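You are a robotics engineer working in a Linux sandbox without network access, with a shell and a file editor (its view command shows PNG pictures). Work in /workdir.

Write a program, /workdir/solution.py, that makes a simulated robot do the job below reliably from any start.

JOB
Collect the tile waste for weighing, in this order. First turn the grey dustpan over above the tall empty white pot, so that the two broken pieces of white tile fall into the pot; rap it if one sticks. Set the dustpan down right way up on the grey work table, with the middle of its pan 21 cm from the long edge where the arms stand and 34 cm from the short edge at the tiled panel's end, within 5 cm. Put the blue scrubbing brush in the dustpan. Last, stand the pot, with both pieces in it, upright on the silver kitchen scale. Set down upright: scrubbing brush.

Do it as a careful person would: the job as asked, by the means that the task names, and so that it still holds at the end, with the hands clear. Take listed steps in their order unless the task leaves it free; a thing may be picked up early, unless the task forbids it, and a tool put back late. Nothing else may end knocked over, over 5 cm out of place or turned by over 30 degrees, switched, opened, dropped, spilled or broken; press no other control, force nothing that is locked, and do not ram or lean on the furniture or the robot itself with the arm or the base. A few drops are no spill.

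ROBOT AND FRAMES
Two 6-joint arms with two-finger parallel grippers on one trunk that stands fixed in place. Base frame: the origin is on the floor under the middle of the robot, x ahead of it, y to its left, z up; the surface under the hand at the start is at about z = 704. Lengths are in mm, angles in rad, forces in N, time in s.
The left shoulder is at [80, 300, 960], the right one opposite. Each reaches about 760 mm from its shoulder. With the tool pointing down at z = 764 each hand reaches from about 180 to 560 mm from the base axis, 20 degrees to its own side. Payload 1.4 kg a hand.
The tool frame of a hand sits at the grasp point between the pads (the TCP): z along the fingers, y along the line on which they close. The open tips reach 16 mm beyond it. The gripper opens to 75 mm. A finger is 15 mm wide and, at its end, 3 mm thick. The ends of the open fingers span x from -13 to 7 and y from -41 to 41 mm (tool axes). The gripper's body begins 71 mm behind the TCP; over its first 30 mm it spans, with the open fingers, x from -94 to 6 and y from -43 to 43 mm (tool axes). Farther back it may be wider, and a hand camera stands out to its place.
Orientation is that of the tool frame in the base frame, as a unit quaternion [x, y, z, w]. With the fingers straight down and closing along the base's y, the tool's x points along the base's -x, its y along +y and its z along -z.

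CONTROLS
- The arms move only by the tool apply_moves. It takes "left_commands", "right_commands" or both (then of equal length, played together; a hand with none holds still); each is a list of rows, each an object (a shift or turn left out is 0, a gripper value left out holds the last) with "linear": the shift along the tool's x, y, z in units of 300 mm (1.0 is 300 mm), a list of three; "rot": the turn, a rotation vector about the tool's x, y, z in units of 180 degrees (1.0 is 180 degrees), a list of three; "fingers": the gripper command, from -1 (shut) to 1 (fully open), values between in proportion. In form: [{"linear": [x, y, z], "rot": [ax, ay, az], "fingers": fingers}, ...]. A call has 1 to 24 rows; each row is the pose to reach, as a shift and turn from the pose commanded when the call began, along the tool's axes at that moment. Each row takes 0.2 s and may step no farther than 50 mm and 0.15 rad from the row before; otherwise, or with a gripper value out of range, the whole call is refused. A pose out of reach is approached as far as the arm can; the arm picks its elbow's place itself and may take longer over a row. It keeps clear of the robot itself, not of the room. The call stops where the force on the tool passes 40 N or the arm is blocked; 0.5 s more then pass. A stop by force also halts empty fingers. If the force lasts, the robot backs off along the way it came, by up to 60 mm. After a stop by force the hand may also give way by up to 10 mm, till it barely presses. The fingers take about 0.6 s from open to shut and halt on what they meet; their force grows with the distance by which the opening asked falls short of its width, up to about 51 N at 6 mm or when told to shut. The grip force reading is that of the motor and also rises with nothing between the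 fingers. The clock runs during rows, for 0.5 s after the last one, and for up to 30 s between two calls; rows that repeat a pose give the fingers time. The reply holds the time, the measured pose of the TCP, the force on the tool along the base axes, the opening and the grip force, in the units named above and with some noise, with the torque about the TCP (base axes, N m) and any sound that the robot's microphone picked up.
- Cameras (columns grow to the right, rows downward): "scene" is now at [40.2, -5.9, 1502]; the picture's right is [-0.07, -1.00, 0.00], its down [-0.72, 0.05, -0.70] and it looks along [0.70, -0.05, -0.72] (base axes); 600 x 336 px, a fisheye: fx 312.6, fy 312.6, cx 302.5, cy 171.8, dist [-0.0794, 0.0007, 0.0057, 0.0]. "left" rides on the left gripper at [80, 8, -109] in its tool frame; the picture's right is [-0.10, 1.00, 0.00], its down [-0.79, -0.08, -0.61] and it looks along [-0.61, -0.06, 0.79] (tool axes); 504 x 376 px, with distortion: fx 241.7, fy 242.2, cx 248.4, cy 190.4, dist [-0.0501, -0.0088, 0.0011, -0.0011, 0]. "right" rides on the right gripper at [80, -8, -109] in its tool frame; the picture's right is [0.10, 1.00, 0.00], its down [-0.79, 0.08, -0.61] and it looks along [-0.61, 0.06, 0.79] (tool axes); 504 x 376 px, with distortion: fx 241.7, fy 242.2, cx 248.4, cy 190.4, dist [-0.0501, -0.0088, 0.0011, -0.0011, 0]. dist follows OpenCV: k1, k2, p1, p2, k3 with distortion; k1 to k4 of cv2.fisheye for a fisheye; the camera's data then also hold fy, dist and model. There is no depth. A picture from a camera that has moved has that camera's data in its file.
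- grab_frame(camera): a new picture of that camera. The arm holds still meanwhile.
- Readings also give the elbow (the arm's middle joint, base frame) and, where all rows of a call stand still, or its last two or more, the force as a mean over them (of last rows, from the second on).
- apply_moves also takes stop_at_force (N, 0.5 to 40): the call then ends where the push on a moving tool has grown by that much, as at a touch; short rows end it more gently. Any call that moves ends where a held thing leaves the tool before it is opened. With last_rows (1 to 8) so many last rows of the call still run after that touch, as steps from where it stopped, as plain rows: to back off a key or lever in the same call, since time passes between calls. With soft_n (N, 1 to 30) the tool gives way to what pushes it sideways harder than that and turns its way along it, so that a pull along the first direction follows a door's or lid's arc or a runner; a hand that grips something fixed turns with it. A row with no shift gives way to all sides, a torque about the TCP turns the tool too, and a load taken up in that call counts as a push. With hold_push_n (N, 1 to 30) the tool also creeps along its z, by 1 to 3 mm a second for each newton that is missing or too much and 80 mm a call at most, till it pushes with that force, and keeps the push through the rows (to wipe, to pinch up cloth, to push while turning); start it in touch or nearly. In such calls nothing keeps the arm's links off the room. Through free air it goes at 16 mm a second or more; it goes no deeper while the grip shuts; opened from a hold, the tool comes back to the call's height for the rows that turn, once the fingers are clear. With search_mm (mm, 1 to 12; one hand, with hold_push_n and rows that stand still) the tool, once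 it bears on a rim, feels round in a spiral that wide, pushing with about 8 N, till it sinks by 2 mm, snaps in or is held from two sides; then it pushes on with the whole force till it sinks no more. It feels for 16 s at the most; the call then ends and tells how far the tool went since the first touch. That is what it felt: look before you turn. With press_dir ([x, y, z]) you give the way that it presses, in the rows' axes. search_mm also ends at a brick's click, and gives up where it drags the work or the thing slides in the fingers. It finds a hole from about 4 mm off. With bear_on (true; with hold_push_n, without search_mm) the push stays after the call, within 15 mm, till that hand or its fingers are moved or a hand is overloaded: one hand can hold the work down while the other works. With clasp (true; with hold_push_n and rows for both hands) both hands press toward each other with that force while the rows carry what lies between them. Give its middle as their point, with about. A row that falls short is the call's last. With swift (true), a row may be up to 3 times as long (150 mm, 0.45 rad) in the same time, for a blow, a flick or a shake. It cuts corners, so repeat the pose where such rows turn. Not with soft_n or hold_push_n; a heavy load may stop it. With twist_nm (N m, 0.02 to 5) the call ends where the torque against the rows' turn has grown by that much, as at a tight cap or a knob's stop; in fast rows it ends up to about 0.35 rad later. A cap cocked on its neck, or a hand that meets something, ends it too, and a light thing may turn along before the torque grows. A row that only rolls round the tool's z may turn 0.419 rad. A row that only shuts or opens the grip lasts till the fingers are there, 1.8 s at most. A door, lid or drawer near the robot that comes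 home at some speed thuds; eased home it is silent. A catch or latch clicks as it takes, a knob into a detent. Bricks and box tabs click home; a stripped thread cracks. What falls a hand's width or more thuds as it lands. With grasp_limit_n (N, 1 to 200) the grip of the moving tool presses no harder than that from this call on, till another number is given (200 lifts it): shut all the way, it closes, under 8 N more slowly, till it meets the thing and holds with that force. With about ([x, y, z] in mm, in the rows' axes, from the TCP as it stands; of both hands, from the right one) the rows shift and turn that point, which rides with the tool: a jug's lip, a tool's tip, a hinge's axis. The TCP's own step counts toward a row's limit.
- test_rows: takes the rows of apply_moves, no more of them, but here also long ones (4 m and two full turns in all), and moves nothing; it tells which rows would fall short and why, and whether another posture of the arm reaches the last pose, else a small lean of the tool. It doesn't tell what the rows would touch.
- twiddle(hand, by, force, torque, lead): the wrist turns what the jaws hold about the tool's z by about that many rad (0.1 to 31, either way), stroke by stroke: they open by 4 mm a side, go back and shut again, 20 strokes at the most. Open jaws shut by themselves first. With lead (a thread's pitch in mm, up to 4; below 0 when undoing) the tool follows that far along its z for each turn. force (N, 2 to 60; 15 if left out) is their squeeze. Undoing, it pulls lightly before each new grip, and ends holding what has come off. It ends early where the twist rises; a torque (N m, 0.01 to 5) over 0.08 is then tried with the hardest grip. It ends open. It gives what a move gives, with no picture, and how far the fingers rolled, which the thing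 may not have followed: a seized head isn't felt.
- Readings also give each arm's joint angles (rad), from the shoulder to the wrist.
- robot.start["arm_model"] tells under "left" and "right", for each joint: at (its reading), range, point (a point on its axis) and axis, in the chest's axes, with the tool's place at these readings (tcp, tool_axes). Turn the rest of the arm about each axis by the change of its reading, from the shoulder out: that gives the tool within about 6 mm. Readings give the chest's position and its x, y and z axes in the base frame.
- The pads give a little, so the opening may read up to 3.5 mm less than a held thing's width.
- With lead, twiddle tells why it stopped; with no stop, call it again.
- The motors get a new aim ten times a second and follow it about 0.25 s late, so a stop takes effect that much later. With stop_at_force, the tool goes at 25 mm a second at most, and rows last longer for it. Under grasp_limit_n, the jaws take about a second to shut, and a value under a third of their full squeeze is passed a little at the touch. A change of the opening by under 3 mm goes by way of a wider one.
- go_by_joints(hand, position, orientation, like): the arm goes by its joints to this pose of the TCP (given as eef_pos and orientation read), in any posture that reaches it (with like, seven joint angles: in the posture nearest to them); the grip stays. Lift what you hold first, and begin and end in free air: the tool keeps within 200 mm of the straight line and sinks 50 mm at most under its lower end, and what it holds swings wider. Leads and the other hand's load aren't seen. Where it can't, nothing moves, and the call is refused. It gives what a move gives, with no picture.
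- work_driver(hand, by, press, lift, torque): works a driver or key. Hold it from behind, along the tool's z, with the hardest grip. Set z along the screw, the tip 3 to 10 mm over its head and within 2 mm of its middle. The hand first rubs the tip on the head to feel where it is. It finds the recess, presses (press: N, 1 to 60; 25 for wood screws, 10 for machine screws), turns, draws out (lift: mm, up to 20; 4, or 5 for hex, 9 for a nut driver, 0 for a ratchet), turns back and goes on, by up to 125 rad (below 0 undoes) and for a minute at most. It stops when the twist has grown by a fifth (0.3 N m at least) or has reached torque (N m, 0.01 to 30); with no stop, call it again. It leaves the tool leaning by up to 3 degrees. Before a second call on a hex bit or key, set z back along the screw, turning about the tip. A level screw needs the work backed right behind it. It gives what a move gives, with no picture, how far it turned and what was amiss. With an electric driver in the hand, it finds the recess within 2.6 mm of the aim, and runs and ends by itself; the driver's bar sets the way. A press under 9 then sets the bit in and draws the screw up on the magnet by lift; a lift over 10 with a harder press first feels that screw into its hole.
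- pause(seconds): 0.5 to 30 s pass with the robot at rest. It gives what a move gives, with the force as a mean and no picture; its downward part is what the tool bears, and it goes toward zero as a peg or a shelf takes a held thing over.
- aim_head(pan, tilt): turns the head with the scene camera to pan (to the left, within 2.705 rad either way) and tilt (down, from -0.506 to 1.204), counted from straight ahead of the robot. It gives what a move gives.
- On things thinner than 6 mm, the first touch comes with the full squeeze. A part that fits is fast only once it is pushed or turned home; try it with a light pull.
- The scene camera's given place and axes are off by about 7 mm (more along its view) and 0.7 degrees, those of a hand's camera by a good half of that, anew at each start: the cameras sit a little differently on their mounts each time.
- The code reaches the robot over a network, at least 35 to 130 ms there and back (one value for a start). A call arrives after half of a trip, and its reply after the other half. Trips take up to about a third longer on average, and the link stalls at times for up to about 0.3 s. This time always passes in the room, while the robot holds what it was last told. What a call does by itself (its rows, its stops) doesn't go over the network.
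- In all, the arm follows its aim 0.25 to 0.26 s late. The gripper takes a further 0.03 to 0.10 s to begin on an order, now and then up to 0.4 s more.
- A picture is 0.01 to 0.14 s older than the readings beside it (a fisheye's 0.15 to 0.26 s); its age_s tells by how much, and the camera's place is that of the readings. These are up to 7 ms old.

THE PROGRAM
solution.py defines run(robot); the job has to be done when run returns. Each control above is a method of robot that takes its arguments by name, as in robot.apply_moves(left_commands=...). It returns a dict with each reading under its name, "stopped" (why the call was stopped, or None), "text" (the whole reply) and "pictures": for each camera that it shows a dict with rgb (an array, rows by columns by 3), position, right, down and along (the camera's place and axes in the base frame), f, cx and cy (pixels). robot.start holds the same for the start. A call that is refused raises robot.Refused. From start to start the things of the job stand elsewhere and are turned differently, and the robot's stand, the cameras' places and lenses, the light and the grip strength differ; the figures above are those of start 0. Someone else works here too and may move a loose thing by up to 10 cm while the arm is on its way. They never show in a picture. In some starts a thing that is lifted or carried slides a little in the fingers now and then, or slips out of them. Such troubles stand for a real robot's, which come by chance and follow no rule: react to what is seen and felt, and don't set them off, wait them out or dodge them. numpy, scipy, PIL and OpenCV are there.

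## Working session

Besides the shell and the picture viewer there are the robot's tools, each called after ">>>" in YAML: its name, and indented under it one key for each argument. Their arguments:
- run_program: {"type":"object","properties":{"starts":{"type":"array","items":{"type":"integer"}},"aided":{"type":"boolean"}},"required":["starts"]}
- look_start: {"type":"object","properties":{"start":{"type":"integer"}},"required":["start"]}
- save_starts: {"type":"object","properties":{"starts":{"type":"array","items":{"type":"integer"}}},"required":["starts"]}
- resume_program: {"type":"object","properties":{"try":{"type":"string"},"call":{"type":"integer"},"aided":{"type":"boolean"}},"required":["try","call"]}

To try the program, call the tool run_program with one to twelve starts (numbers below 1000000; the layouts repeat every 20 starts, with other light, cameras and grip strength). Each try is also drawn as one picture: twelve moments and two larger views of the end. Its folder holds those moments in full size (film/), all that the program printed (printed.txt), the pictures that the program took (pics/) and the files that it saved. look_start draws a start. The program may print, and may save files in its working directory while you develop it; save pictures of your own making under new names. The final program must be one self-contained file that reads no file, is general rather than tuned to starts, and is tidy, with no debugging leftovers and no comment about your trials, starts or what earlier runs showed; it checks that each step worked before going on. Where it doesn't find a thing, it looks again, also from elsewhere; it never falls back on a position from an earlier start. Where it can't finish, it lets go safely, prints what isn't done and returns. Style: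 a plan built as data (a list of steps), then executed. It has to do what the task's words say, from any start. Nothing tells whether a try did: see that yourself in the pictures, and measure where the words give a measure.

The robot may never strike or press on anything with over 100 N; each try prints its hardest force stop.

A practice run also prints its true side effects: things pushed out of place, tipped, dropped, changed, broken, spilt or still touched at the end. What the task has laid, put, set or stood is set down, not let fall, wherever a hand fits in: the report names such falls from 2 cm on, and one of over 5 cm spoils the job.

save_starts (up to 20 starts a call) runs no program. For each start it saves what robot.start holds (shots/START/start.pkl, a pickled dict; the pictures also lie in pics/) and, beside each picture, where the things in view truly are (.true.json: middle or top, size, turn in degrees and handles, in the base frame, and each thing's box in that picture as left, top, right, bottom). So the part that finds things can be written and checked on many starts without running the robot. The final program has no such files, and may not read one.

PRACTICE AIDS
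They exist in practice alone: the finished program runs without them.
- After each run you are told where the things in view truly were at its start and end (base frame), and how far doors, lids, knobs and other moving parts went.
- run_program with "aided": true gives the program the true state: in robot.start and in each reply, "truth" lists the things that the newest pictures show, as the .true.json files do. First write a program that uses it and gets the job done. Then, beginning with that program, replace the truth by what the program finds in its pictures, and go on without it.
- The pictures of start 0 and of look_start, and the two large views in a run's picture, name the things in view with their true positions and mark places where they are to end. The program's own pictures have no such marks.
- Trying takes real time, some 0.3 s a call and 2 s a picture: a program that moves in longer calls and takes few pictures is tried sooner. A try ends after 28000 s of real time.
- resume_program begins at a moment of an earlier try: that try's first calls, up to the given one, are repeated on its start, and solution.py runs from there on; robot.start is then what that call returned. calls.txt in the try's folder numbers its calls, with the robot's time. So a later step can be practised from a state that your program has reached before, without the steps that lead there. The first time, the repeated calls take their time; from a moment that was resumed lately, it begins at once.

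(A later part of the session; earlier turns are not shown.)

>>> run_program:
  starts: [245,253,240,241,242,244,247,248,249,250,251,252]
  aided: true

```text
start 245: the program ran to its end; ended at 193 s after 113 calls; force stops 0; side effects: none; picture: runs/048_start245/film.png
truly, at the start (base frame, mm): dustpan middle [442.0, 256.0, 736.0], turned 0.0 degrees; mixing pot middle [429.0, -19.0, 769.0], turned -42.0 degrees; broken tile piece middle [550.0, 213.0, 714.0], turned -90.0 degrees; broken tile piece middle [462.0, 221.0, 711.0], turned -90.0 degrees; work table front strip top [380.0, -20.0, 704.0], turned -90.0 degrees; scrubbing brush middle [503.0, 505.0, 746.0], turned 85.0 degrees; dustpan top [480.0, 256.0, 709.0], turned 0.0 degrees; kitchen scale pan top [398.0, -214.0, 722.0], turned -90.0 degrees; kitchen scale middle [380.0, -214.0, 713.0], turned -90.0 degrees; kitchen scale tare button middle [294.0, -269.0, 723.0], slid to -0.0 (shut 0.0, open 2.0); rubber mallet middle [600.0, -124.0, 733.0], turned -87.0 degrees; tiling sponge middle [630.0, 475.0, 727.0]; notched spreader middle [600.0, -574.0, 739.0], turned -86.0 degrees; suction lifter middle [380.0, -690.0, 760.0], turned -90.0 degrees
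truly, at the end (base frame, mm): dustpan middle [418.0, 237.0, 736.0], turned -1.0 degrees; mixing pot middle [405.0, -217.0, 787.0], turned -71.0 degrees; broken tile piece middle [405.0, -211.0, 737.0], turned -2.0 degrees; work table front strip top [380.0, -20.0, 704.0], turned -90.0 degrees; scrubbing brush middle [461.0, 235.0, 750.0], turned 88.0 degrees; dustpan top [456.0, 236.0, 709.0], turned -1.0 degrees; lifter lever middle [359.0, -690.0, 766.0], turned to 48.0 degrees (shut 48.0, open 0.0); suction lifter middle [380.0, -690.0, 760.0], turned -90.0 degrees; grout float middle [380.0, -870.0, 739.0], turned -98.0 degrees; notched spreader middle [600.0, -574.0, 739.0], turned -86.0 degrees
truly, parts that move: kitchen scale tare button slides from 0 (shut) to 2 (open) mm: -0 at the start, -0 to -0 on the way, -0 at the end; lifter lever turns from 48 (shut) to 0 (open) degrees: 48 at the start, 48 to 48 on the way, 48 at the end
Done.

start 253: the program ran to its end; ended at 235 s after 144 calls; force stops 0; side effects: none; picture: runs/048_start253/film.png
truly, at the start (base frame, mm): dustpan middle [534.0, 100.0, 736.0], turned 0.0 degrees; mixing pot middle [526.0, -195.0, 769.0], turned -178.0 degrees; broken tile piece middle [642.0, 57.0, 714.0], turned -90.0 degrees; broken tile piece middle [554.0, 65.0, 711.0], turned -90.0 degrees; work table front strip top [430.0, -70.0, 704.0], turned -90.0 degrees; scrubbing brush middle [534.0, 446.0, 746.0], turned 87.0 degrees; dustpan top [572.0, 100.0, 709.0], turned 0.0 degrees; kitchen scale pan top [490.0, -370.0, 722.0], turned -90.0 degrees; kitchen scale middle [472.0, -370.0, 713.0], turned -90.0 degrees; kitchen scale tare button middle [386.0, -425.0, 723.0], slid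 to -0.0 (shut 0.0, open 2.0); rubber mallet middle [692.0, -280.0, 733.0], turned -87.0 degrees; tiling sponge middle [680.0, 425.0, 727.0]; notched spreader middle [650.0, -624.0, 739.0], turned -86.0 degrees
truly, at the end (base frame, mm): dustpan middle [467.0, 182.0, 736.0], turned 0.0 degrees; mixing pot middle [496.0, -378.0, 787.0], turned 157.0 degrees; work table front strip top [430.0, -70.0, 704.0], turned -90.0 degrees; scrubbing brush middle [503.0, 171.0, 750.0], turned 90.0 degrees; dustpan top [505.0, 182.0, 709.0], turned 0.0 degrees; kitchen scale pan top [490.0, -370.0, 722.0], turned -90.0 degrees; kitchen scale tare button middle [386.0, -425.0, 723.0], slid to -0.0 (shut 0.0, open 2.0); lifter lever middle [409.0, -740.0, 766.0], turned to 48.0 degrees (shut 48.0, open 0.0); suction lifter middle [430.0, -740.0, 760.0], turned -90.0 degrees; kitchen scale middle [472.0, -370.0, 713.0], turned -90.0 degrees
truly, parts that move: kitchen scale tare button slides from 0 (shut) to 2 (open) mm: -0 at the start, -0 to -0 on the way, -0 at the end; lifter lever turns from 48 (shut) to 0 (open) degrees: 48 at the start, 48 to 48 on the way, 48 at the end
Done.

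start 240: the program ran to its end; ended at 185 s after 108 calls; force stops 0; side effects: none; picture: runs/048_start240/film.png
truly, at the start (base frame, mm): dustpan middle [442.0, 205.0, 736.0], turned 0.0 degrees; mixing pot middle [442.0, -35.0, 769.0], turned -3.0 degrees; broken tile piece middle [550.0, 162.0, 714.0], turned -90.0 degrees; broken tile piece middle [462.0, 170.0, 711.0], turned -90.0 degrees; work table front strip top [380.0, -20.0, 704.0], turned -90.0 degrees; scrubbing brush middle [342.0, 474.0, 746.0], turned -160.0 degrees; dustpan top [480.0, 205.0, 709.0], turned 0.0 degrees; kitchen scale pan top [398.0, -265.0, 722.0], turned -90.0 degrees; kitchen scale middle [380.0, -265.0, 713.0], turned -90.0 degrees; kitchen scale tare button middle [294.0, -320.0, 723.0], slid to -0.0 (shut 0.0, open 2.0); rubber mallet middle [600.0, -175.0, 733.0], turned -87.0 degrees; tiling sponge middle [630.0, 475.0, 727.0]; notched spreader middle [600.0, -574.0, 739.0], turned -86.0 degrees; suction lifter middle [380.0, -690.0, 760.0], turned -90.0 degrees
truly, at the end (base frame, mm): dustpan middle [422.0, 243.0, 736.0], turned 0.0 degrees; mixing pot middle [409.0, -271.0, 787.0], turned -39.0 degrees; broken tile piece middle [413.0, -278.0, 730.0], turned -177.0 degrees; work table front strip top [380.0, -20.0, 704.0], turned -90.0 degrees; scrubbing brush middle [464.0, 245.0, 750.0], turned -90.0 degrees; dustpan top [459.0, 243.0, 709.0], turned 0.0 degrees; lifter lever middle [359.0, -690.0, 766.0], turned to 48.0 degrees (shut 48.0, open 0.0); suction lifter middle [380.0, -690.0, 760.0], turned -90.0 degrees; grout float middle [380.0, -870.0, 739.0], turned -98.0 degrees
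truly, parts that move: kitchen scale tare button slides from 0 (shut) to 2 (open) mm: -0 at the start, -0 to -0 on the way, -0 at the end; lifter lever turns from 48 (shut) to 0 (open) degrees: 48 at the start, 48 to 48 on the way, 48 at the end
Done.

start 241: the program ran to its end; ended at 225 s after 133 calls; force stops 0; side effects: none; picture: runs/048_start241/film.png
truly, at the start (base frame, mm): dustpan middle [542.0, 70.0, 736.0], turned 0.0 degrees; mixing pot middle [516.0, -196.0, 769.0], turned -126.0 degrees; broken tile piece middle [650.0, 27.0, 714.0], turned -90.0 degrees; broken tile piece middle [562.0, 35.0, 711.0], turned -90.0 degrees; work table front strip top [480.0, -70.0, 704.0], turned -90.0 degrees; scrubbing brush middle [520.0, 443.0, 746.0], turned 116.0 degrees; dustpan top [580.0, 70.0, 709.0], turned 0.0 degrees; kitchen scale pan top [498.0, -400.0, 722.0], turned -90.0 degrees; kitchen scale middle [480.0, -400.0, 713.0], turned -90.0 degrees; kitchen scale tare button middle [394.0, -455.0, 723.0], slid to -0.0 (shut 0.0, open 2.0); rubber mallet middle [700.0, -310.0, 733.0], turned -87.0 degrees; tiling sponge middle [730.0, 425.0, 727.0]
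truly, at the end (base frame, mm): dustpan middle [516.0, 191.0, 736.0], turned 0.0 degrees; mixing pot middle [507.0, -409.0, 787.0], turned -158.0 degrees; work table front strip top [480.0, -70.0, 704.0], turned -90.0 degrees; scrubbing brush middle [570.0, 189.0, 750.0], turned 90.0 degrees; dustpan top [554.0, 191.0, 709.0], turned 0.0 degrees; kitchen scale pan top [498.0, -400.0, 722.0], turned -90.0 degrees; kitchen scale tare button middle [394.0, -455.0, 723.0], slid to -0.0 (shut 0.0, open 2.0); lifter lever middle [459.0, -740.0, 766.0], turned to 48.0 degrees (shut 48.0, open 0.0); suction lifter middle [480.0, -740.0, 760.0], turned -90.0 degrees; kitchen scale middle [480.0, -400.0, 713.0], turned -90.0 degrees
truly, parts that move: kitchen scale tare button slides from 0 (shut) to 2 (open) mm: -0 at the start, -0 to -0 on the way, -0 at the end; lifter lever turns from 48 (shut) to 0 (open) degrees: 48 at the start, 48 to 48 on the way, 48 at the end
Done.

start 242: the program ran to its end; ended at 180 s after 104 calls; force stops 0; side effects: none; picture: runs/048_start242/film.png
truly, at the start (base frame, mm): dustpan middle [442.0, 148.0, 736.0], turned 0.0 degrees; mixing pot middle [438.0, -151.0, 769.0], turned 176.0 degrees; broken tile piece middle [550.0, 105.0, 714.0], turned -90.0 degrees; broken tile piece middle [462.0, 113.0, 711.0], turned -90.0 degrees; work table front strip top [380.0, -70.0, 704.0], turned -90.0 degrees; scrubbing brush middle [320.0, 444.0, 746.0], turned -31.0 degrees; dustpan top [480.0, 148.0, 709.0], turned 0.0 degrees; kitchen scale pan top [398.0, -322.0, 722.0], turned -90.0 degrees; kitchen scale middle [380.0, -322.0, 713.0], turned -90.0 degrees; kitchen scale tare button middle [294.0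, -377.0, 723.0], slid to -0.0 (shut 0.0, open 2.0); rubber mallet middle [600.0, -232.0, 733.0], turned -87.0 degrees; tiling sponge middle [630.0, 425.0, 727.0]; notched spreader middle [600.0, -624.0, 739.0], turned -86.0 degrees
truly, at the end (base frame, mm): dustpan middle [424.0, 194.0, 736.0], turned 0.0 degrees; mixing pot middle [412.0, -331.0, 787.0], turned 143.0 degrees; broken tile piece middle [421.0, -347.0, 737.0], turned -143.0 degrees; work table front strip top [380.0, -70.0, 704.0], turned -90.0 degrees; scrubbing brush middle [465.0, 190.0, 750.0], turned -75.0 degrees; dustpan top [462.0, 193.0, 709.0], turned 0.0 degrees; lifter lever middle [359.0, -740.0, 766.0], turned to 48.0 degrees (shut 48.0, open 0.0); suction lifter middle [380.0, -740.0, 760.0], turned -90.0 degrees; kitchen scale middle [380.0, -322.0, 713.0], turned -90.0 degrees
truly, parts that move: kitchen scale tare button slides from 0 (shut) to 2 (open) mm: -0 at the start, -0 to -0 on the way, -0 at the end; lifter lever turns from 48 (shut) to 0 (open) degrees: 48 at the start, 48 to 48 on the way, 48 at the end
Done.

start 244: the program ran to its end; ended at 287 s after 163 calls; force stops 1, the hardest at 40 N; side effects: none; picture: runs/048_start244/film.png
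truly, at the start (base frame, mm): dustpan middle [476.0, 150.0, 736.0], turned 0.0 degrees; mixing pot middle [442.0, -82.0, 769.0], turned 146.0 degrees; broken tile piece middle [584.0, 107.0, 714.0], turned -90.0 degrees; broken tile piece middle [496.0, 115.0, 711.0], turned -90.0 degrees; work table front strip top [380.0, -20.0, 704.0], turned -90.0 degrees; scrubbing brush middle [354.0, 495.0, 746.0], turned 179.0 degrees; dustpan top [514.0, 150.0, 709.0], turned 0.0 degrees; kitchen scale pan top [432.0, -320.0, 722.0], turned -90.0 degrees; kitchen scale middle [414.0, -320.0, 713.0], turned -90.0 degrees; kitchen scale tare button middle [328.0, -375.0, 723.0], slid to -0.0 (shut 0.0, open 2.0); rubber mallet middle [634.0, -230.0, 733.0], turned -87.0 degrees; tiling sponge middle [630.0, 475.0, 727.0]; notched spreader middle [600.0, -574.0, 739.0], turned -86.0 degrees; lifter lever middle [359.0, -690.0, 766.0], turned to 48.0 degrees (shut 48.0, open 0.0); suction lifter middle [380.0, -690.0, 760.0], turned -90.0 degrees
truly, at the end (base frame, mm): dustpan middle [418.0, 239.0, 736.0], turned 0.0 degrees; mixing pot middle [440.0, -326.0, 787.0], turned 112.0 degrees; work table front strip top [380.0, -20.0, 704.0], turned -90.0 degrees; scrubbing brush middle [456.0, 248.0, 750.0], turned -90.0 degrees; dustpan top [456.0, 239.0, 709.0], turned 0.0 degrees; lifter lever middle [359.0, -690.0, 766.0], turned to 48.0 degrees (shut 48.0, open 0.0); suction lifter middle [380.0, -690.0, 760.0], turned -90.0 degrees; grout float middle [380.0, -870.0, 739.0], turned -98.0 degrees; kitchen scale middle [414.0, -320.0, 713.0], turned -90.0 degrees; notched spreader middle [600.0, -574.0, 739.0], turned -86.0 degrees
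truly, parts that move: kitchen scale tare button slides from 0 (shut) to 2 (open) mm: -0 at the start, -0 to -0 on the way, -0 at the end; lifter lever turns from 48 (shut) to 0 (open) degrees: 48 at the start, 48 to 48 on the way, 48 at the end
Trouble: the dustpan left the fingers.
Trouble: the dustpan left the fingers.
Trouble: the left arm was stopped: stopped in row 1 (left hand): the force on the tool passed its limit at 40 N (the readings are from after the stop); the commanded pose is now the measured one.
Done.

start 247: the program ran to its end; ended at 188 s after 112 calls; force stops 0; side effects: none; picture: runs/048_start247/film.png
truly, at the start (base frame, mm): dustpan middle [475.0, 100.0, 736.0], turned 0.0 degrees; mixing pot middle [436.0, -132.0, 769.0], turned 167.0 degrees; broken tile piece middle [583.0, 57.0, 714.0], turned -90.0 degrees; broken tile piece middle [495.0, 65.0, 711.0], turned -90.0 degrees; work table front strip top [380.0, -70.0, 704.0], turned -90.0 degrees; scrubbing brush middle [329.0, 386.0, 746.0], turned -167.0 degrees; dustpan top [513.0, 100.0, 709.0], turned 0.0 degrees; kitchen scale pan top [431.0, -370.0, 722.0], turned -90.0 degrees; kitchen scale middle [413.0, -370.0, 713.0], turned -90.0 degrees; kitchen scale tare button middle [327.0, -425.0, 723.0], slid to -0.0 (shut 0.0, open 2.0); rubber mallet middle [633.0, -280.0, 733.0], turned -87.0 degrees; tiling sponge middle [630.0, 425.0, 727.0]; notched spreader middle [600.0, -624.0, 739.0], turned -86.0 degrees
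truly, at the end (base frame, mm): dustpan middle [425.0, 192.0, 736.0], turned -1.0 degrees; mixing pot middle [439.0, -377.0, 787.0], turned 131.0 degrees; work table front strip top [380.0, -70.0, 704.0], turned -90.0 degrees; scrubbing brush middle [463.0, 199.0, 750.0], turned -91.0 degrees; dustpan top [463.0, 192.0, 709.0], turned -1.0 degrees; lifter lever middle [359.0, -740.0, 766.0], turned to 48.0 degrees (shut 48.0, open 0.0); suction lifter middle [380.0, -740.0, 760.0], turned -90.0 degrees; kitchen scale middle [413.0, -370.0, 713.0], turned -90.0 degrees; notched spreader middle [600.0, -624.0, 739.0], turned -86.0 degrees
truly, parts that move: kitchen scale tare button slides from 0 (shut) to 2 (open) mm: -0 at the start, -0 to -0 on the way, -0 at the end; lifter lever turns from 48 (shut) to 0 (open) degrees: 48 at the start, 48 to 48 on the way, 48 at the end
Done.

start 248: the program ran to its end; ended at 227 s after 131 calls; force stops 0; side effects: none; picture: runs/048_start248/film.png
truly, at the start (base frame, mm): dustpan middle [507.0, 50.0, 736.0], turned 0.0 degrees; mixing pot middle [448.0, -222.0, 769.0], turned 39.0 degrees; broken tile piece middle [615.0, 7.0, 714.0], turned -90.0 degrees; broken tile piece middle [527.0, 15.0, 711.0], turned -90.0 degrees; work table front strip top [480.0, -120.0, 704.0], turned -90.0 degrees; scrubbing brush middle [554.0, 377.0, 746.0], turned 155.0 degrees; dustpan top [545.0, 50.0, 709.0], turned 0.0 degrees; kitchen scale pan top [463.0, -420.0, 722.0], turned -90.0 degrees; kitchen scale middle [445.0, -420.0, 713.0], turned -90.0 degrees; kitchen scale tare button middle [359.0, -475.0, 723.0], slid to -0.0 (shut 0.0, open 2.0); rubber mallet middle [665.0, -330.0, 733.0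], turned -87.0 degrees; tiling sponge middle [730.0, 375.0, 727.0]
truly, at the end (base frame, mm): dustpan middle [511.0, 140.0, 736.0], turned -1.0 degrees; mixing pot middle [467.0, -425.0, 787.0], turned -3.0 degrees; work table front strip top [480.0, -120.0, 704.0], turned -90.0 degrees; scrubbing brush middle [564.0, 135.0, 750.0], turned 90.0 degrees; dustpan top [549.0, 140.0, 709.0], turned -1.0 degrees; kitchen scale pan top [463.0, -420.0, 722.0], turned -90.0 degrees; kitchen scale tare button middle [359.0, -475.0, 723.0], slid to -0.0 (shut 0.0, open 2.0); kitchen scale middle [445.0, -420.0, 713.0], turned -90.0 degrees; lifter lever middle [459.0, -790.0, 766.0], turned to 48.0 degrees (shut 48.0, open 0.0); suction lifter middle [480.0, -790.0, 760.0], turned -90.0 degrees
truly, parts that move: kitchen scale tare button slides from 0 (shut) to 2 (open) mm: -0 at the start, -0 to -0 on the way, -0 at the end; lifter lever turns from 48 (shut) to 0 (open) degrees: 48 at the start, 48 to 48 on the way, 48 at the end
Done.

start 249: the program ran to its end; ended at 225 s after 136 calls; force stops 0; side effects: none; picture: runs/048_start249/film.png
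truly, at the start (base frame, mm): dustpan middle [527.0, 100.0, 736.0], turned 0.0 degrees; mixing pot middle [522.0, -185.0, 769.0], turned 5.0 degrees; broken tile piece middle [635.0, 57.0, 714.0], turned -90.0 degrees; broken tile piece middle [547.0, 65.0, 711.0], turned -90.0 degrees; work table front strip top [430.0, -70.0, 704.0], turned -90.0 degrees; scrubbing brush middle [413.0, 446.0, 746.0], turned 59.0 degrees; dustpan top [565.0, 100.0, 709.0], turned 0.0 degrees; kitchen scale pan top [483.0, -370.0, 722.0], turned -90.0 degrees; kitchen scale middle [465.0, -370.0, 713.0], turned -90.0 degrees; kitchen scale tare button middle [379.0, -425.0, 723.0], slid to -0.0 (shut 0.0, open 2.0); rubber mallet middle [685.0, -280.0, 733.0], turned -87.0 degrees; tiling sponge middle [680.0, 425.0, 727.0]; notched spreader middle [650.0, -624.0, 739.0], turned -86.0 degrees
truly, at the end (base frame, mm): dustpan middle [469.0, 195.0, 736.0], turned 0.0 degrees; mixing pot middle [492.0, -376.0, 787.0], turned -16.0 degrees; work table front strip top [430.0, -70.0, 704.0], turned -90.0 degrees; scrubbing brush middle [513.0, 194.0, 750.0], turned 89.0 degrees; dustpan top [507.0, 195.0, 709.0], turned 0.0 degrees; kitchen scale pan top [483.0, -370.0, 722.0], turned -90.0 degrees; lifter lever middle [409.0, -740.0, 766.0], turned to 48.0 degrees (shut 48.0, open 0.0); kitchen scale tare button middle [379.0, -425.0, 723.0], slid to -0.0 (shut 0.0, open 2.0); suction lifter middle [430.0, -740.0, 760.0], turned -90.0 degrees; kitchen scale middle [465.0, -370.0, 713.0], turned -90.0 degrees
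truly, parts that move: kitchen scale tare button slides from 0 (shut) to 2 (open) mm: -0 at the start, -0 to -0 on the way, -0 at the end; lifter lever turns from 48 (shut) to 0 (open) degrees: 48 at the start, 48 to 48 on the way, 48 at the end
Done.

start 250: the program ran to its end; ended at 230 s after 137 calls; force stops 0; side effects: none; picture: runs/048_start250/film.png
truly, at the start (base frame, mm): dustpan middle [492.0, 84.0, 736.0], turned 0.0 degrees; mixing pot middle [493.0, -184.0, 769.0], turned -103.0 degrees; broken tile piece middle [600.0, 41.0, 714.0], turned -90.0 degrees; broken tile piece middle [512.0, 49.0, 711.0], turned -90.0 degrees; work table front strip top [430.0, -120.0, 704.0], turned -90.0 degrees; scrubbing brush middle [445.0, 402.0, 746.0], turned -156.0 degrees; dustpan top [530.0, 84.0, 709.0], turned 0.0 degrees; kitchen scale pan top [448.0, -386.0, 722.0], turned -90.0 degrees; kitchen scale middle [430.0, -386.0, 713.0], turned -90.0 degrees; kitchen scale tare button middle [344.0, -441.0, 723.0], slid to -0.0 (shut 0.0, open 2.0); rubber mallet middle [650.0, -296.0, 733.0], turned -87.0 degrees; tiling sponge middle [680.0, 375.0, 727.0]
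truly, at the end (base frame, mm): dustpan middle [470.0, 140.0, 736.0], turned -1.0 degrees; mixing pot middle [457.0, -392.0, 787.0], turned -143.0 degrees; work table front strip top [430.0, -120.0, 704.0], turned -90.0 degrees; scrubbing brush middle [517.0, 141.0, 750.0], turned -107.0 degrees; dustpan top [507.0, 140.0, 709.0], turned -1.0 degrees; kitchen scale pan top [448.0, -386.0, 722.0], turned -90.0 degrees; kitchen scale tare button middle [344.0, -441.0, 723.0], slid to -0.0 (shut 0.0, open 2.0); lifter lever middle [409.0, -790.0, 766.0], turned to 48.0 degrees (shut 48.0, open 0.0); kitchen scale middle [430.0, -386.0, 713.0], turned -90.0 degrees; suction lifter middle [430.0, -790.0, 760.0], turned -90.0 degrees
truly, parts that move: kitchen scale tare button slides from 0 (shut) to 2 (open) mm: -0 at the start, -0 to -0 on the way, -0 at the end; lifter lever turns from 48 (shut) to 0 (open) degrees: 48 at the start, 48 to 48 on the way, 48 at the end
Done.

start 251: the program ran to its end; ended at 197 s after 113 calls; force stops 0; side effects: none; picture: runs/048_start251/film.png
truly, at the start (base frame, mm): dustpan middle [492.0, 197.0, 736.0], turned 0.0 degrees; mixing pot middle [478.0, -55.0, 769.0], turned -155.0 degrees; broken tile piece middle [600.0, 154.0, 714.0], turned -90.0 degrees; broken tile piece middle [512.0, 162.0, 711.0], turned -90.0 degrees; work table front strip top [430.0, -20.0, 704.0], turned -90.0 degrees; scrubbing brush middle [388.0, 485.0, 746.0], turned 135.0 degrees; dustpan top [530.0, 197.0, 709.0], turned 0.0 degrees; kitchen scale pan top [448.0, -273.0, 722.0], turned -90.0 degrees; kitchen scale tare button middle [344.0, -328.0, 723.0], slid to -0.0 (shut 0.0, open 2.0); kitchen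 scale middle [430.0, -273.0, 713.0], turned -90.0 degrees; rubber mallet middle [650.0, -183.0, 733.0], turned -87.0 degrees; tiling sponge middle [680.0, 475.0, 727.0]; notched spreader middle [650.0, -574.0, 739.0], turned -86.0 degrees; lifter lever middle [409.0, -690.0, 766.0], turned to 48.0 degrees (shut 48.0, open 0.0); suction lifter middle [430.0, -690.0, 760.0], turned -90.0 degrees
truly, at the end (base frame, mm): dustpan middle [467.0, 240.0, 736.0], turned -1.0 degrees; mixing pot middle [457.0, -281.0, 787.0], turned 163.0 degrees; work table front strip top [430.0, -20.0, 704.0], turned -90.0 degrees; scrubbing brush middle [507.0, 245.0, 750.0], turned 89.0 degrees; dustpan top [505.0, 239.0, 709.0], turned -1.0 degrees; lifter lever middle [409.0, -690.0, 766.0], turned to 48.0 degrees (shut 48.0, open 0.0); suction lifter middle [430.0, -690.0, 760.0], turned -90.0 degrees; grout float middle [430.0, -870.0, 739.0], turned -98.0 degrees; kitchen scale middle [430.0, -273.0, 713.0], turned -90.0 degrees
truly, parts that move: kitchen scale tare button slides from 0 (shut) to 2 (open) mm: -0 at the start, -0 to -0 on the way, -0 at the end; lifter lever turns from 48 (shut) to 0 (open) degrees: 48 at the start, 48 to 48 on the way, 48 at the end
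Done.

start 252: the program ran to its end; ended at 235 s after 145 calls; force stops 0; side effects: none; picture: runs/048_start252/film.png
truly, at the start (base frame, mm): dustpan middle [522.0, 100.0, 736.0], turned 0.0 degrees; mixing pot middle [507.0, -147.0, 769.0], turned 30.0 degrees; broken tile piece middle [630.0, 57.0, 714.0], turned -90.0 degrees; broken tile piece middle [542.0, 65.0, 711.0], turned -90.0 degrees; work table front strip top [430.0, -70.0, 704.0], turned -90.0 degrees; scrubbing brush middle [489.0, 437.0, 746.0], turned 166.0 degrees; dustpan top [560.0, 100.0, 709.0], turned 0.0 degrees; kitchen scale pan top [478.0, -370.0, 722.0], turned -90.0 degrees; kitchen scale middle [460.0, -370.0, 713.0], turned -90.0 degrees; kitchen scale tare button middle [374.0, -425.0, 723.0], slid to -0.0 (shut 0.0, open 2.0); rubber mallet middle [680.0, -280.0, 733.0], turned -87.0 degrees; tiling sponge middle [680.0, 425.0, 727.0]; notched spreader middle [650.0, -624.0, 739.0], turned -86.0 degrees
truly, at the end (base frame, mm): dustpan middle [465.0, 187.0, 736.0], turned 0.0 degrees; mixing pot middle [481.0, -378.0, 787.0], turned 2.0 degrees; work table front strip top [430.0, -70.0, 704.0], turned -90.0 degrees; scrubbing brush middle [502.0, 178.0, 750.0], turned 90.0 degrees; dustpan top [503.0, 187.0, 709.0], turned 0.0 degrees; lifter lever middle [409.0, -740.0, 766.0], turned to 48.0 degrees (shut 48.0, open 0.0); suction lifter middle [430.0, -740.0, 760.0], turned -90.0 degrees; kitchen scale middle [460.0, -370.0, 713.0], turned -90.0 degrees
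truly, parts that move: kitchen scale tare button slides from 0 (shut) to 2 (open) mm: -0 at the start, -0 to -0 on the way, -0 at the end; lifter lever turns from 48 (shut) to 0 (open) degrees: 48 at the start, 48 to 48 on the way, 48 at the end
Done.
```

```bash
cd /workdir && python3 chk.py 048; grep -n -v "TRUE pan" runs/048_start244/full.txt | grep -v "    fit" | cut -c1-260 | head -120
```

```text
048_start240 in in pan[ 9. -7.] br[ 5.  2. 41.]t0 pot[11. -6. 65.] q 0.66 0.49 0.18 0.94 reach 0 | Done.
048_start241 in in pan[ 4. -9.] br[16. -2. 41.]t0 pot[ 9. -9. 65.] q 0.7 0.46 0.19 0.73 reach 1 | Done.
048_start242 in in pan[12. -7.] br[ 3. -3. 41.]t0 pot[14. -9. 65.] q 0.65 0.54 0.2 0.9 reach 0 | Done.
048_start244 in in pan[  6. -11.] br[ 0.  9. 41.]t0 pot[ 8. -6. 65.] q 0.66 0.49 0.17 0.92 reach 0 | dustpan left the fingers. dustpan left the fingers. left arm was stopped: stopped in row 1 (left hand): the force on the tool passed its limit at 40 N (the readings are from after the stop); the commanded pose is now the measured one. Done.
048_start245 in in pan[  6. -14.] br[ 5. -1. 41.]t0 pot[ 7. -3. 65.] q 0.68 0.53 0.14 0.72 reach 0 | Done.
048_start247 in in pan[13. -8.] br[ 0.  7. 41.]t0 pot[ 8. -7. 65.] q 0.69 0.51 0.2 0.88 reach 1 | Done.
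048_start248 in in pan[ -1. -10.] br[15. -5. 41.]t0 pot[ 4. -5. 65.] q 0.66 0.46 0.19 0.81 reach 0 | Done.
048_start249 in in pan[ 7. -5.] br[ 6. -1. 41.]t0 pot[ 9. -6. 65.] q 0.67 0.51 0.13 0.85 reach 0 | Done.
048_start250 in in pan[  7. -10.] br[10.  1. 41.]t0 pot[ 9. -6. 65.] q 0.7 0.5 0.2 0.79 reach 0 | Done.
048_start251 in in pan[  5. -11.] br[ 2.  6. 41.]t0 pot[ 9. -8. 65.] q 0.68 0.57 0.26 0.89 reach 0 | Done.
048_start252 in in pan[  3. -13.] br[-1. -9. 41.]t0 pot[ 3. -8. 65.] q 0.67 0.45 0.2 0.91 reach 0 | Done.
048_start253 in in pan[  5. -18.] br[ -2. -11.  41.]t0 pot[ 6. -8. 65.] q 0.59 0.51 0.3 0.8 reach 0 | Done.
1:   4.1 r review/survey/park/move 11 [229.6 -579.2 979.8] [-59.5 -30.2 -0.2] w 75.2 F [-2 4 -4] lag [0 0 0 0 0 0] ease 0.78 0.78 
2:   6.9 l review/survey/park/move 11 [229.2 578.7 978.9] [59.8 -30 0.1] w 74.9 F [-2 -5 -3] lag [0 0 0 0 0 0] ease 0.78 0.78 
3:  PIC 0 scene review/survey ustpan [476 150 736] t0 | ng pot [442 -82 769] t0 | brush [354 495 746] t0 | tri [584 107 714] t4 | quad [496 115 711] t0
4:    find dustpan (array([516.5, 148.7, 703.7]), 0) [0.75, 0.51, 0.38, 0.37]
6:    find table (array([243.8, 576.6, 703.7]), 0) [0.95, 0.79, 0.78, 0.78]
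7:    find dustpan (array([513.9, 148 , 704.2]), 0) [0.77, 0.75, 0.75, 0.51, 0.49]
8:    find brush (array([351.4, 494 , 703.4]), -179) [0.82, 0.81, 0.77, 0.67, 0.61]
9:    find pot (array([442.5, -86 , 705.7]), 1) [0.6, 0.34, 0.29, 0.24]
10:    find scale (array([420.9, -329.4, 704.8]), 0) [0.94, 0.57, 0.57, 0.45]
11:    pieces [[69.0, -34.0, 9.0], [-12.0, -35.0, 9.0]]
12:  23.8 l empty_pan/lift_pan/pick/fingers 2 [229.6 579.8 979.8] [59.9 -30.3 0.3] w 44.0 F [0 0 -0] lag [-0 -1 -1 -0 0 -0] ease 0.78 0.78 
13:  26.6 l empty_pan/lift_pan/pick/move 11 [411.5 207 863.6] [0.3 -41.8 -0.3] w 44.0 F [-2 3 0] lag [1 -2 -3 -0 -0 0] ease 0.67 0.67 
14:  27.9 l empty_pan/lift_pan/pick/move 3 [417 206.3 822.3] [0.8 -42.5 -0.2] w 44.0 F [-0 1 2] lag [-3 -1 -6 0 0 0] ease 0.62 0.61 
15:  28.7 l lift_pan/pick/settle/move 1 [413.4 207.5 818.6] [0.8 -42.2 -0.2] w 44.0 F [1 -1 1] lag [-3 -1 -5 0 1 0] ease 0.60 0.59 
16:  PIC 1 left empty_pan/lift_pan/pick ustpan [476 150 736] t0 | ng pot [442 -82 769] t0 | brush [354 495 746] t0 | tri [584 107 714] t4 | quad [496 115 711] t0
18:  31.4 l empty_pan/lift_pan/pick/move 5 [466.1 277.6 776 ] [-1.6 -38.4 2.9] w 44.0 F [-4 -0 2] lag [1 -1 -3 -0 0 -1] ease 0.79 0.80 
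19:  32.2 l lift_pan/pick/settle/move 1 [471.5 277.7 778.8] [-1.9 -39 2.4] w 44.0 F [-4 0 2] lag [1 -1 -3 -0 0 -0] ease 0.80 0.81 
20:  PIC 2 left empty_pan/lift_pan/pick ustpan [476 150 736] t0 | ng pot [442 -82 769] t0 | brush [354 495 746] t0 | tri [584 107 714] t4 | quad [496 115 711] t0
22:  34.1 l empty_pan/lift_pan/pick/move 3 [481.8 274.5 722.6] [-1.8 -38 1.5] w 44.0 F [-6 1 4] lag [-0 -1 -4 -0 0 -0] ease 0.86 0.87 
23:  PIC 3 left empty_pan/lift_pan/pick ustpan [476 150 736] t0 | ng pot [442 -82 769] t0 | brush [354 495 746] t0 | tri [584 107 714] t4 | quad [496 115 711] t0
25:  35.9 l empty_pan/lift_pan/pick/fingers 2 [484.2 274.9 723.6] [-2.3 -38.4 1.8] w 2.9 F [1 -0 1] lag [-3 -1 -5 -0 1 0] ease 0.87 0.87 
26:  37.5 l empty_pan/lift_pan/move 5 [475.3 284 756.5] [0.5 -36.6 -2.2] w 2.9 F [2 0 -7] lag [17 -10 17 -3 -4 -0] ease 0.85 0.85 
28:  39.8 l empty_pan/lift_pan/carry/move 6 [488.2 276.7 910.6] [0.4 -42 -2.2] w 0.0 F [-0 1 -0] lag [0 0 0 0 0 0] ease 1.02 1.02 stopped in row 6 (left hand): the held thing left the tool; the commanded pose is now the measured one
30:PRINT Trouble: the dustpan left the fingers.
31:  41.1 l let_go/fingers 2 [488.2 276.6 910.6] [0.4 -42 -2.2] w 45.1 F [-1 -1 -0] lag [0 0 0 0 0 0] ease 1.02 1.02 
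32:  43.9 l let_go/park/move 11 [229.2 579.4 979.2] [59.7 -30.2 0.2] w 45.1 F [-0 -3 -3] lag [1 1 1 -0 -0 0] ease 0.79 0.78 
33:  PIC 4 scene review/survey ustpan [461 192 736] t0 | ng pot [442 -82 769] t0 | brush [354 495 746] t0 | tri [562 130 714] t4 | quad [480 138 711] t0
34:    find dustpan (array([498 , 188.4, 705 ]), -2) [0.8, 0.49, 0.39, 0.37, 0.32]
35:    find brush (array([352.7, 493.6, 703.7]), -179) [0.82, 0.82, 0.81, 0.77, 0.68]
36:    find pot (array([441.6, -86.2, 706.2]), 0) [0.6, 0.6, 0.34, 0.29, 0.24]
37:    find scale (array([420.4, -330.1, 705.2]), 0) [0.94, 0.94, 0.57, 0.57, 0.54]
38:    pieces [[63.0, -49.0, 9.0], [-11.0, -53.0, 9.0]]
39:  54.8 l empty_pan/lift_pan/pick/fingers 2 [229 579.7 979.6] [59.8 -30.2 0.2] w 45.1 F [-1 -2 -1] lag [1 0 0 -0 -0 0] ease 0.78 0.78 
40:  57.5 l empty_pan/lift_pan/pick/move 10 [401.9 250.1 864.6] [-1.9 -42.5 -0.3] w 45.1 F [-2 1 1] lag [-1 1 -3 -0 0 0] ease 0.58 0.57 
41:  58.7 l empty_pan/lift_pan/pick/move 3 [399.8 250.7 820.1] [-1.1 -42.1 -0.5] w 45.1 F [-0 1 3] lag [-1 2 -3 0 1 0] ease 0.50 0.50 
42:  PIC 5 left empty_pan/lift_pan/pick ustpan [461 192 736] t0 | ng pot [442 -82 769] t0 | brush [354 495 746] t0 | tri [562 130 714] t4 | quad [480 138 711] t0
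44:  61.6 l empty_pan/lift_pan/pick/move 6 [458.9 321.8 775.8] [-4.3 -38.2 2.8] w 45.1 F [-7 -1 2] lag [-0 -0 -2 -0 0 -0] ease 0.76 0.76 
45:  62.5 l lift_pan/pick/settle/move 1 [461.6 319.3 777.5] [-4.3 -38.4 1.9] w 45.1 F [-3 -2 -1] lag [-1 -0 -3 -0 0 -0] ease 0.77 0.77 
46:  PIC 6 left empty_pan/lift_pan/pick ustpan [461 192 736] t0 | ng pot [442 -82 769] t0 | brush [354 495 746] t0 | tri [562 130 714] t4 | quad [480 138 711] t0
48:  64.3 l empty_pan/lift_pan/pick/move 3 [469.4 316.7 720.1] [-4.2 -37.6 1.3] w 45.1 F [-4 0 3] lag [0 -1 -2 -0 0 -0] ease 0.81 0.82 
49:  PIC 7 left empty_pan/lift_pan/pick ustpan [461 192 736] t0 | ng pot [442 -82 769] t0 | brush [354 495 746] t0 | tri [562 130 714] t4 | quad [480 138 711] t0
51:  66.4 l empty_pan/lift_pan/pick/fingers 2 [469.7 316.3 720.3] [-4.6 -37.6 1.3] w 2.6 F [-2 -1 1] lag [0 -1 -2 -0 0 0] ease 0.81 0.82 
52:  68.0 l empty_pan/lift_pan/move 5 [462 322 754.1] [-1.3 -36.5 -3.4] w 2.6 F [3 0 -7] lag [18 -6 19 -3 -4 -0] ease 0.80 0.82 
54:  70.3 l empty_pan/lift_pan/carry/move 6 [474.4 318.7 906.8] [-2.6 -41.1 -1.8] w 0.0 F [-1 1 -1] lag [0 0 0 0 0 0] ease 0.97 0.97 stopped in row 6 (left hand): the held thing left the tool; the commanded pose is now the measured one
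56:PRINT Trouble: the dustpan left the fingers.
57:  71.6 l let_go/fingers 2 [474.4 318.8 906.8] [-2.6 -41.1 -1.8] w 44.5 F [1 0 -0] lag [0 -0 0 0 0 0] ease 0.97 0.97 
58:  74.2 l let_go/park/move 10 [229.2 580 978.3] [59.6 -30.3 -0.1] w 44.5 F [-2 -4 -3] lag [1 -0 2 -0 0 0] ease 0.79 0.78 
59:  PIC 8 scene review/survey ustpan [450 238 736] t0 | ng pot [442 -82 769] t0 | brush [354 495 746] t0 | tri [548 158 714] t3 | quad [472 160 711] t0
60:    find dustpan (array([486.8, 234.3, 704.2]), -2) [0.78, 0.49, 0.47, 0.39, 0.38]
61:    find brush (array([352 , 493.4, 703.7]), -179) [0.82, 0.82, 0.81, 0.75, 0.68]
62:    find pot (array([442.6, -86.4, 705.3]), 1) [0.61, 0.61, 0.33, 0.29, 0.24]
63:    find scale (array([420.1, -329 , 705.7]), 0) [0.94, 0.93, 0.58, 0.57, 0.31]
64:    pieces [[61.0, -66.0, 9.0], [-7.0, -75.0, 9.0]]
65:  85.0 l empty_pan/lift_pan/pick/fingers 2 [229.3 579.9 978.8] [59.6 -30.2 0.1] w 44.5 F [-2 -1 -2] lag [1 -0 1 -0 0 0] ease 0.79 0.78 
66:  87.4 l empty_pan/lift_pan/pick/move 9 [392.2 296.8 864.8] [-1.3 -42.5 -0.5] w 44.5 F [-0 -0 2] lag [-1 1 -3 0 1 0] ease 0.52 0.52 
67:  88.6 l empty_pan/lift_pan/pick/move 3 [389 297.5 819.4] [-1.5 -41.8 -0.1] w 44.5 F [-0 1 3] lag [-2 1 -3 0 0 -0] ease 0.44 0.43 
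68:  PIC 9 left empty_pan/lift_pan/pick ustpan [450 238 736] t0 | ng pot [442 -82 769] t0 | brush [354 495 746] t0 | tri [548 158 714] t3 | quad [472 160 711] t0
70:  91.2 l empty_pan/lift_pan/pick/move 5 [447.3 363 775.1] [-3.8 -38.3 1.9] w 44.5 F [-1 -1 4] lag [-0 1 -3 -0 0 -0] ease 0.73 0.74 
71:  PIC 10 left empty_pan/lift_pan/pick ustpan [450 238 736] t0 | ng pot [442 -82 769] t0 | brush [354 495 746] t0 | tri [548 158 714] t3 | quad [472 160 711] t0
73:  93.0 l empty_pan/lift_pan/pick/move 3 [456.6 361.5 720.4] [-3.7 -37.4 1 ] w 44.5 F [-3 0 4] lag [2 0 -3 -0 0 -0] ease 0.78 0.80 
74:  93.8 l lift_pan/pick/settle/move 1 [460.2 361.4 719.5] [-3.8 -37.8 0.8] w 44.5 F [-1 -1 0] lag [2 -1 -2 -0 0 -0] ease 0.79 0.80 
75:  PIC 11 left empty_pan/lift_pan/pick ustpan [450 238 736] t0 | ng pot [442 -82 769] t0 | brush [354 495 746] t0 | tri [548 158 714] t3 | quad [472 160 711] t0
77:  95.4 l empty_pan/lift_pan/pick/fingers 2 [461.8 360.4 720.3] [-4.2 -38 1 ] w 2.7 F [-0 0 1] lag [0 0 -2 -0 0 0] ease 0.80 0.80 
78:  97.0 l empty_pan/lift_pan/move 5 [454.2 365 754.9] [-0.9 -37 -3.7] w 2.7 F [2 -0 -7] lag [18 -4 18 -3 -4 -0] ease 0.80 0.82 
80:  98.8 l empty_pan/lift_pan/carry/move 6 [454.8 367.4 892.6] [-2.8 -37.7 -1 ] w 2.7 F [0 0 -6] lag [15 -4 21 -1 -4 -0] ease 0.96 0.99 
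82:  PIC 12 scene empty_pan/aim/sight_load ustpan [441 250 911] t2 | ng pot [442 -82 769] t0 | brush [354 495 746] t0 | tri [538 169 889] t3 | quad [463 171 888] t1
85: 101.5 l empty_pan/tip_pan/carry/move 7 [377.1 181.2 896.4] [-33.3 -36.9 2.1] w 2.7 F [5 -1 -4] lag [9 -9 14 -4 -2 0] ease 0.73 0.74 
87:  PIC 13 scene empty_pan/tip_pan/aim/sight_load ustpan [307 78 907] t2 | ng pot [442 -82 769] t0 | brush [354 495 746] t0 | tri [353 -38 881] t3 | quad [288 0 880] t2
90: 103.0 l empty_pan/tip_pan/settle/move 1 [370.6 183 895.1] [-31.4 -34.7 1.5] w 2.7 F [-3 2 -5] lag [13 -13 14 -4 -2 0] ease 0.75 0.78 
92: 103.9 l empty_pan/tip_pan/settle/move 1 [374.9 179.5 896.2] [-31.5 -34.8 1.6] w 2.7 F [-4 2 -4] lag [13 -13 14 -4 -2 0] ease 0.76 0.80 
94: 105.5 l empty_pan/tip_pan/carry/move 4 [384.2 175.7 919.8] [-31.2 -24.5 1.5] w 2.7 F [-6 4 -6] lag [10 -12 11 -3 -1 0] ease 0.90 0.91 
96:  PIC 14 scene empty_pan/tip_pan/aim/sight_load ustpan [320 69 930] t14 | ng pot [442 -82 769] t0 | brush [354 495 746] t0 | tri [364 -41 883] t10 | quad [299 -6 899] t13
99: 106.9 l empty_pan/tip_pan/settle/move 1 [387.7 173.4 918 ] [-31 -25.5 0.2] w 2.7 F [0 -1 -1] lag [7 -10 6 -4 -1 -0] ease 0.92 0.95 
101: 107.7 l empty_pan/tip_pan/settle/move 1 [384.1 177.1 909.6] [-31 -25.1 -0.2] w 2.7 F [1 -1 -2] lag [7 -11 10 -4 -2 -0] ease 0.94 0.97 
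103: 111.4 l empty_pan/tip_pan/carry/move 15 [411.4 159.9 952.4] [-31.8 -9.4 -1.1] w 2.7 F [-8 4 -7] lag [3 -7 6 -2 -0 0] ease 0.37 0.38 heard: thud
105: 113.2 l empty_pan/tip_pan/carry/move 6 [405.2 180.9 914 ] [-35.3 -23.9 -0.4] w 2.7 F [4 -1 -1] lag [5 -9 11 -4 -2 -0] ease 0.87 0.89 
107: 116.1 l empty_pan/tip_pan/carry/move 11 [520.5 132 1044.6] [-64.3 -23.1 28.6] w 2.7 F [-9 4 -8] lag [6 -6 12 -2 -2 -0] ease 0.48 0.46 
109: 118.5 l empty_pan/tip_pan/carry/move 9 [515.5 60.4 1091.5] [-86.4 -12.1 47.8] w 2.7 F [4 -3 -1] lag [4 -1 27 -3 -4 0] ease 0.49 0.47 
111:  PIC 15 scene empty_pan/tip_pan/aim/sight_load ustpan [424 28 1011] t50 | ng pot [453 -85 769] t0 | brush [354 495 746] t0 | tri [456 -92 712] t0 | quad [435 -61 908] t50
114: 120.2 l empty_pan/tip_pan/settle/move 2 [519.7 67.5 1114 ] [-83.9 -12.1 50.8] w 2.7 F [-1 2 -4] lag [5 -2 16 -2 -3 1] ease 0.41 0.38 
116: 121.1 l empty_pan/tip_pan/settle/move 1 [522.3 64.9 1103.7] [-83.4 -11.7 49.9] w 2.7 F [-9 8 -9] lag [6 -2 16 -2 -3 1] ease 0.41 0.38 
118:  PIC 16 scene empty_pan/sight_load ustpan [436 29 1020] t52 | ng pot [453 -85 769] t0 | brush [354 495 746] t0 | tri [456 -92 712] t0 | quad [454 -59 917] t51
120:    pieces [[68.0, -88.0, 9.0]]
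121: 123.7 l empty_pan/tip_pan/carry/move 7 [512 27.4 1116.4] [-93.2 -1.1 65.6] w 2.7 F [3 -4 1] lag [1 3 28 -3 -4 1] ease 0.82 0.81 
123:  PIC 17 scene empty_pan/tip_pan/aim/sight_load ustpan [449 19 1011] t71 | ng pot [453 -85 769] t0 | brush [354 495 746] t0 | tri [456 -92 712] t0 | quad [487 -51 900] t70
125: 124.9 l empty_pan/tip_pan/settle/move 1 [507.7 31.7 1128.7] [-93.4 -1.8 66.7] w 2.7 F [4 -3 -1] lag [-0 3 28 -3 -4 1] ease 0.84 0.83 
127: 126.9 l empty_pan/tip_pan/carry/move 7 [458.3 -9.2 1125.8] [-98.1 8.1 79.7] w 2.7 F [4 -5 -1] lag [-2 6 27 -4 -4 1] ease 0.54 0.53 
129:  PIC 18 scene empty_pan/tip_pan/aim/sight_load ustpan [425 2 1011] t87 | ng pot [453 -85 769] t0 | brush [354 495 746] t0 | tri [456 -92 712] t0
131: 128.1 l empty_pan/tip_pan/settle/move 1 [455.4 -3.1 1121.4] [-97.5 6.4 80 ] w 2.7 F [3 -4 -2] lag [-0 5 26 -4 -3 1] ease 0.57 0.57 
133: 129.9 l empty_pan/tip_pan/carry/move 6 [427.4 -21 1121.6] [-98.5 10.2 87.3] w 2.7 F [0 1 -1] lag [-1 1 14 -2 -2 0] ease 0.37 0.35 
135: 132.2 l empty_pan/tip_pan/carry/move 8 [402.3 -43.7 1114.2] [-98.8 16.5 91.6] w 2.7 F [1 0 -2] lag [-0 1 11 -2 -2 0] ease 0.16 0.14 heard: thud
137: 134.6 l empty_pan/tip_pan/carry/move 9 [421.9 -110.8 1135.7] [-96.4 29.6 83.5] w 2.7 F [-4 10 -4] lag [1 1 12 -1 -1 1] ease 0.16 0.14 
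139: 136.7 l empty_pan/tip_pan/carry/move 7 [434.7 -170.3 1132 ] [-96.4 40.9 79.6] w 2.7 F [1 -4 -1] lag [-1 3 9 0 -1 1] ease 0.10 0.08 
141: 142.4 l empty_pan/carry/move 24 [462.3 171.5 980.1] [-44.8 -28.4 18.1] w 2.7 F [8 -4 0] lag [5 -5 14 -3 -3 0] ease 0.84 0.87 
143: 143.6 l empty_pan/carry/move 3 [394.3 190.5 909.3] [-28.9 -34.5 2.3] w 2.7 F [6 -3 -2] lag [7 -8 11 -3 -3 0] ease 0.86 0.86 
145:  PIC 19 scene review/sight_load ustpan [331 82 921] t4 | ng pot [448 -87 769] t0 | brush [354 495 746] t0 | quad [448 -90 719] t0
147:    pieces []
148: 146.1 l place_pan/carry/move 6 [410.9 362.2 895.5] [-0.5 -37.4 1.7] w 2.7 F [-5 -1 -3] lag [16 -3 12 -2 -4 -0] ease 0.78 0.81 
149:  PIC 20 scene place_pan/sight_load ustpan [406 243 909] t1 | ng pot [448 -87 769] t0 | brush [354 495 746] t0 | quad [448 -90 719] t0
151: 148.8 l place_pan/carry/move 8 [435 355.9 754.1] [-2.1 -39.7 1.5] w 2.7 F [1 1 2] lag [11 -4 7 -2 -3 -0] ease 0.64 0.64 
152:  PIC 21 scene place_pan/sight_load ustpan [428 238 769] t2 | ng pot [448 -87 769] t0 | brush [354 495 746] t0 | quad [448 -90 719] t0
154: 150.3 l place_pan/settle/move 2 [420.4 355.5 743.4] [-1.5 -38.1 1.3] w 2.7 F [1 -1 0] lag [9 -1 6 -1 -2 0] ease 0.60 0.61 
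155: 151.1 l place_pan/settle/move 1 [417.5 358.5 742.1] [-1.6 -37.7 1.5] w 2.7 F [-1 -1 0] lag [9 -1 6 -1 -2 0] ease 0.60 0.60 
156: 152.3 l place_pan/set_down/carry/move 3 [421.8 358.6 720.2] [-1.6 -38.6 1.4] w 2.7 F [-3 -1 9] lag [6 -2 -1 -1 -1 0] ease 0.61 0.62 
157: 153.2 l place_pan/set_down/move 1 [430.7 358.8 719 ] [-1.8 -40.7 1.7] w 2.7 F [-6 -0 11] lag [-2 -3 -9 -1 1 0] ease 0.61 0.62 
158: 154.1 l place_pan/set_down/fingers 2 [430.8 359.6 715.9] [-1.7 -40.9 1.5] w 27.7 F [-1 0 2] lag [0 0 0 0 0 0] ease 0.61 0.61 stopped in row 1 (left hand): the force on the tool passed its limit at 40 N (the readings are from after the stop); the commanded
159:PRINT Trouble: the left arm was stopped: stopped in row 1 (left hand): the force on the tool passed its limit at 40 N (the readings are from after the stop); the commanded pose is now the measured one.
160: 155.3 l let_go/fingers 2 [429.7 358.7 715.1] [-1.8 -40.7 1.5] w 44.7 F [-1 0 0] lag [1 1 1 -0 -0 0] ease 0.61 0.61 
161: 158.7 l let_go/park/move 14 [230.6 579.4 979.1] [59.6 -30.1 0 ] w 44.7 F [-0 -2 -0] lag [-1 1 1 -0 -0 0] ease 0.78 0.78 
162:  PIC 22 scene review/survey ustpan [424 239 736] t0 | ng pot [448 -87 769] t0 | brush [354 495 746] t0 | quad [448 -90 719] t0
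163:    find dustpan (array([461.9, 235.8, 703.4]), 0) [0.79, 0.77, 0.39, 0.38, 0.38]
164:    find brush (array([351.2, 493.8, 703.5]), -179) [0.82, 0.82, 0.81, 0.76, 0.68]
165:    find pot (array([448.4, -91.6, 705.5]), 0) [0.57, 0.57, 0.34, 0.29, 0.24]
166:    find scale (array([420.8, -330 , 705.2]), 0) [0.94, 0.94, 0.58, 0.57, 0.41]
167: 170.2 l place_pan/lift_pan/pick/fingers 2 [230.4 579.9 979.7] [59.6 -30.1 0 ] w 44.7 F [-1 -2 -1] lag [-1 1 0 -0 -0 0] ease 0.78 0.78 
168: 172.7 l place_pan/lift_pan/pick/move 9 [365.1 297 864.3] [0.6 -42.3 -0.4] w 44.7 F [2 -0 1] lag [-1 0 -3 0 0 0] ease 0.43 0.42 
169: 173.9 l place_pan/lift_pan/pick/move 3 [360.9 295.9 817.4] [0.4 -42.1 -0.4] w 44.7 F [-1 1 4] lag [-0 0 -2 0 0 0] ease 0.32 0.32 
170:  PIC 23 left place_pan/lift_pan/pick ustpan [424 239 736] t0 | ng pot [448 -87 769] t0 | brush [354 495 746] t0 | quad [448 -90 719] t0
172: 176.6 l place_pan/lift_pan/pick/move 5 [417.5 362.7 774.8] [-2.2 -37.9 2.4] w 44.7 F [-3 -1 2] lag [1 2 -1 -0 -0 -0] ease 0.60 0.61 
173:  PIC 24 left place_pan/lift_pan/pick ustpan [424 239 736] t0 | ng pot [448 -87 769] t0 | brush [354 495 746] t0 | quad [448 -90 719] t0
```

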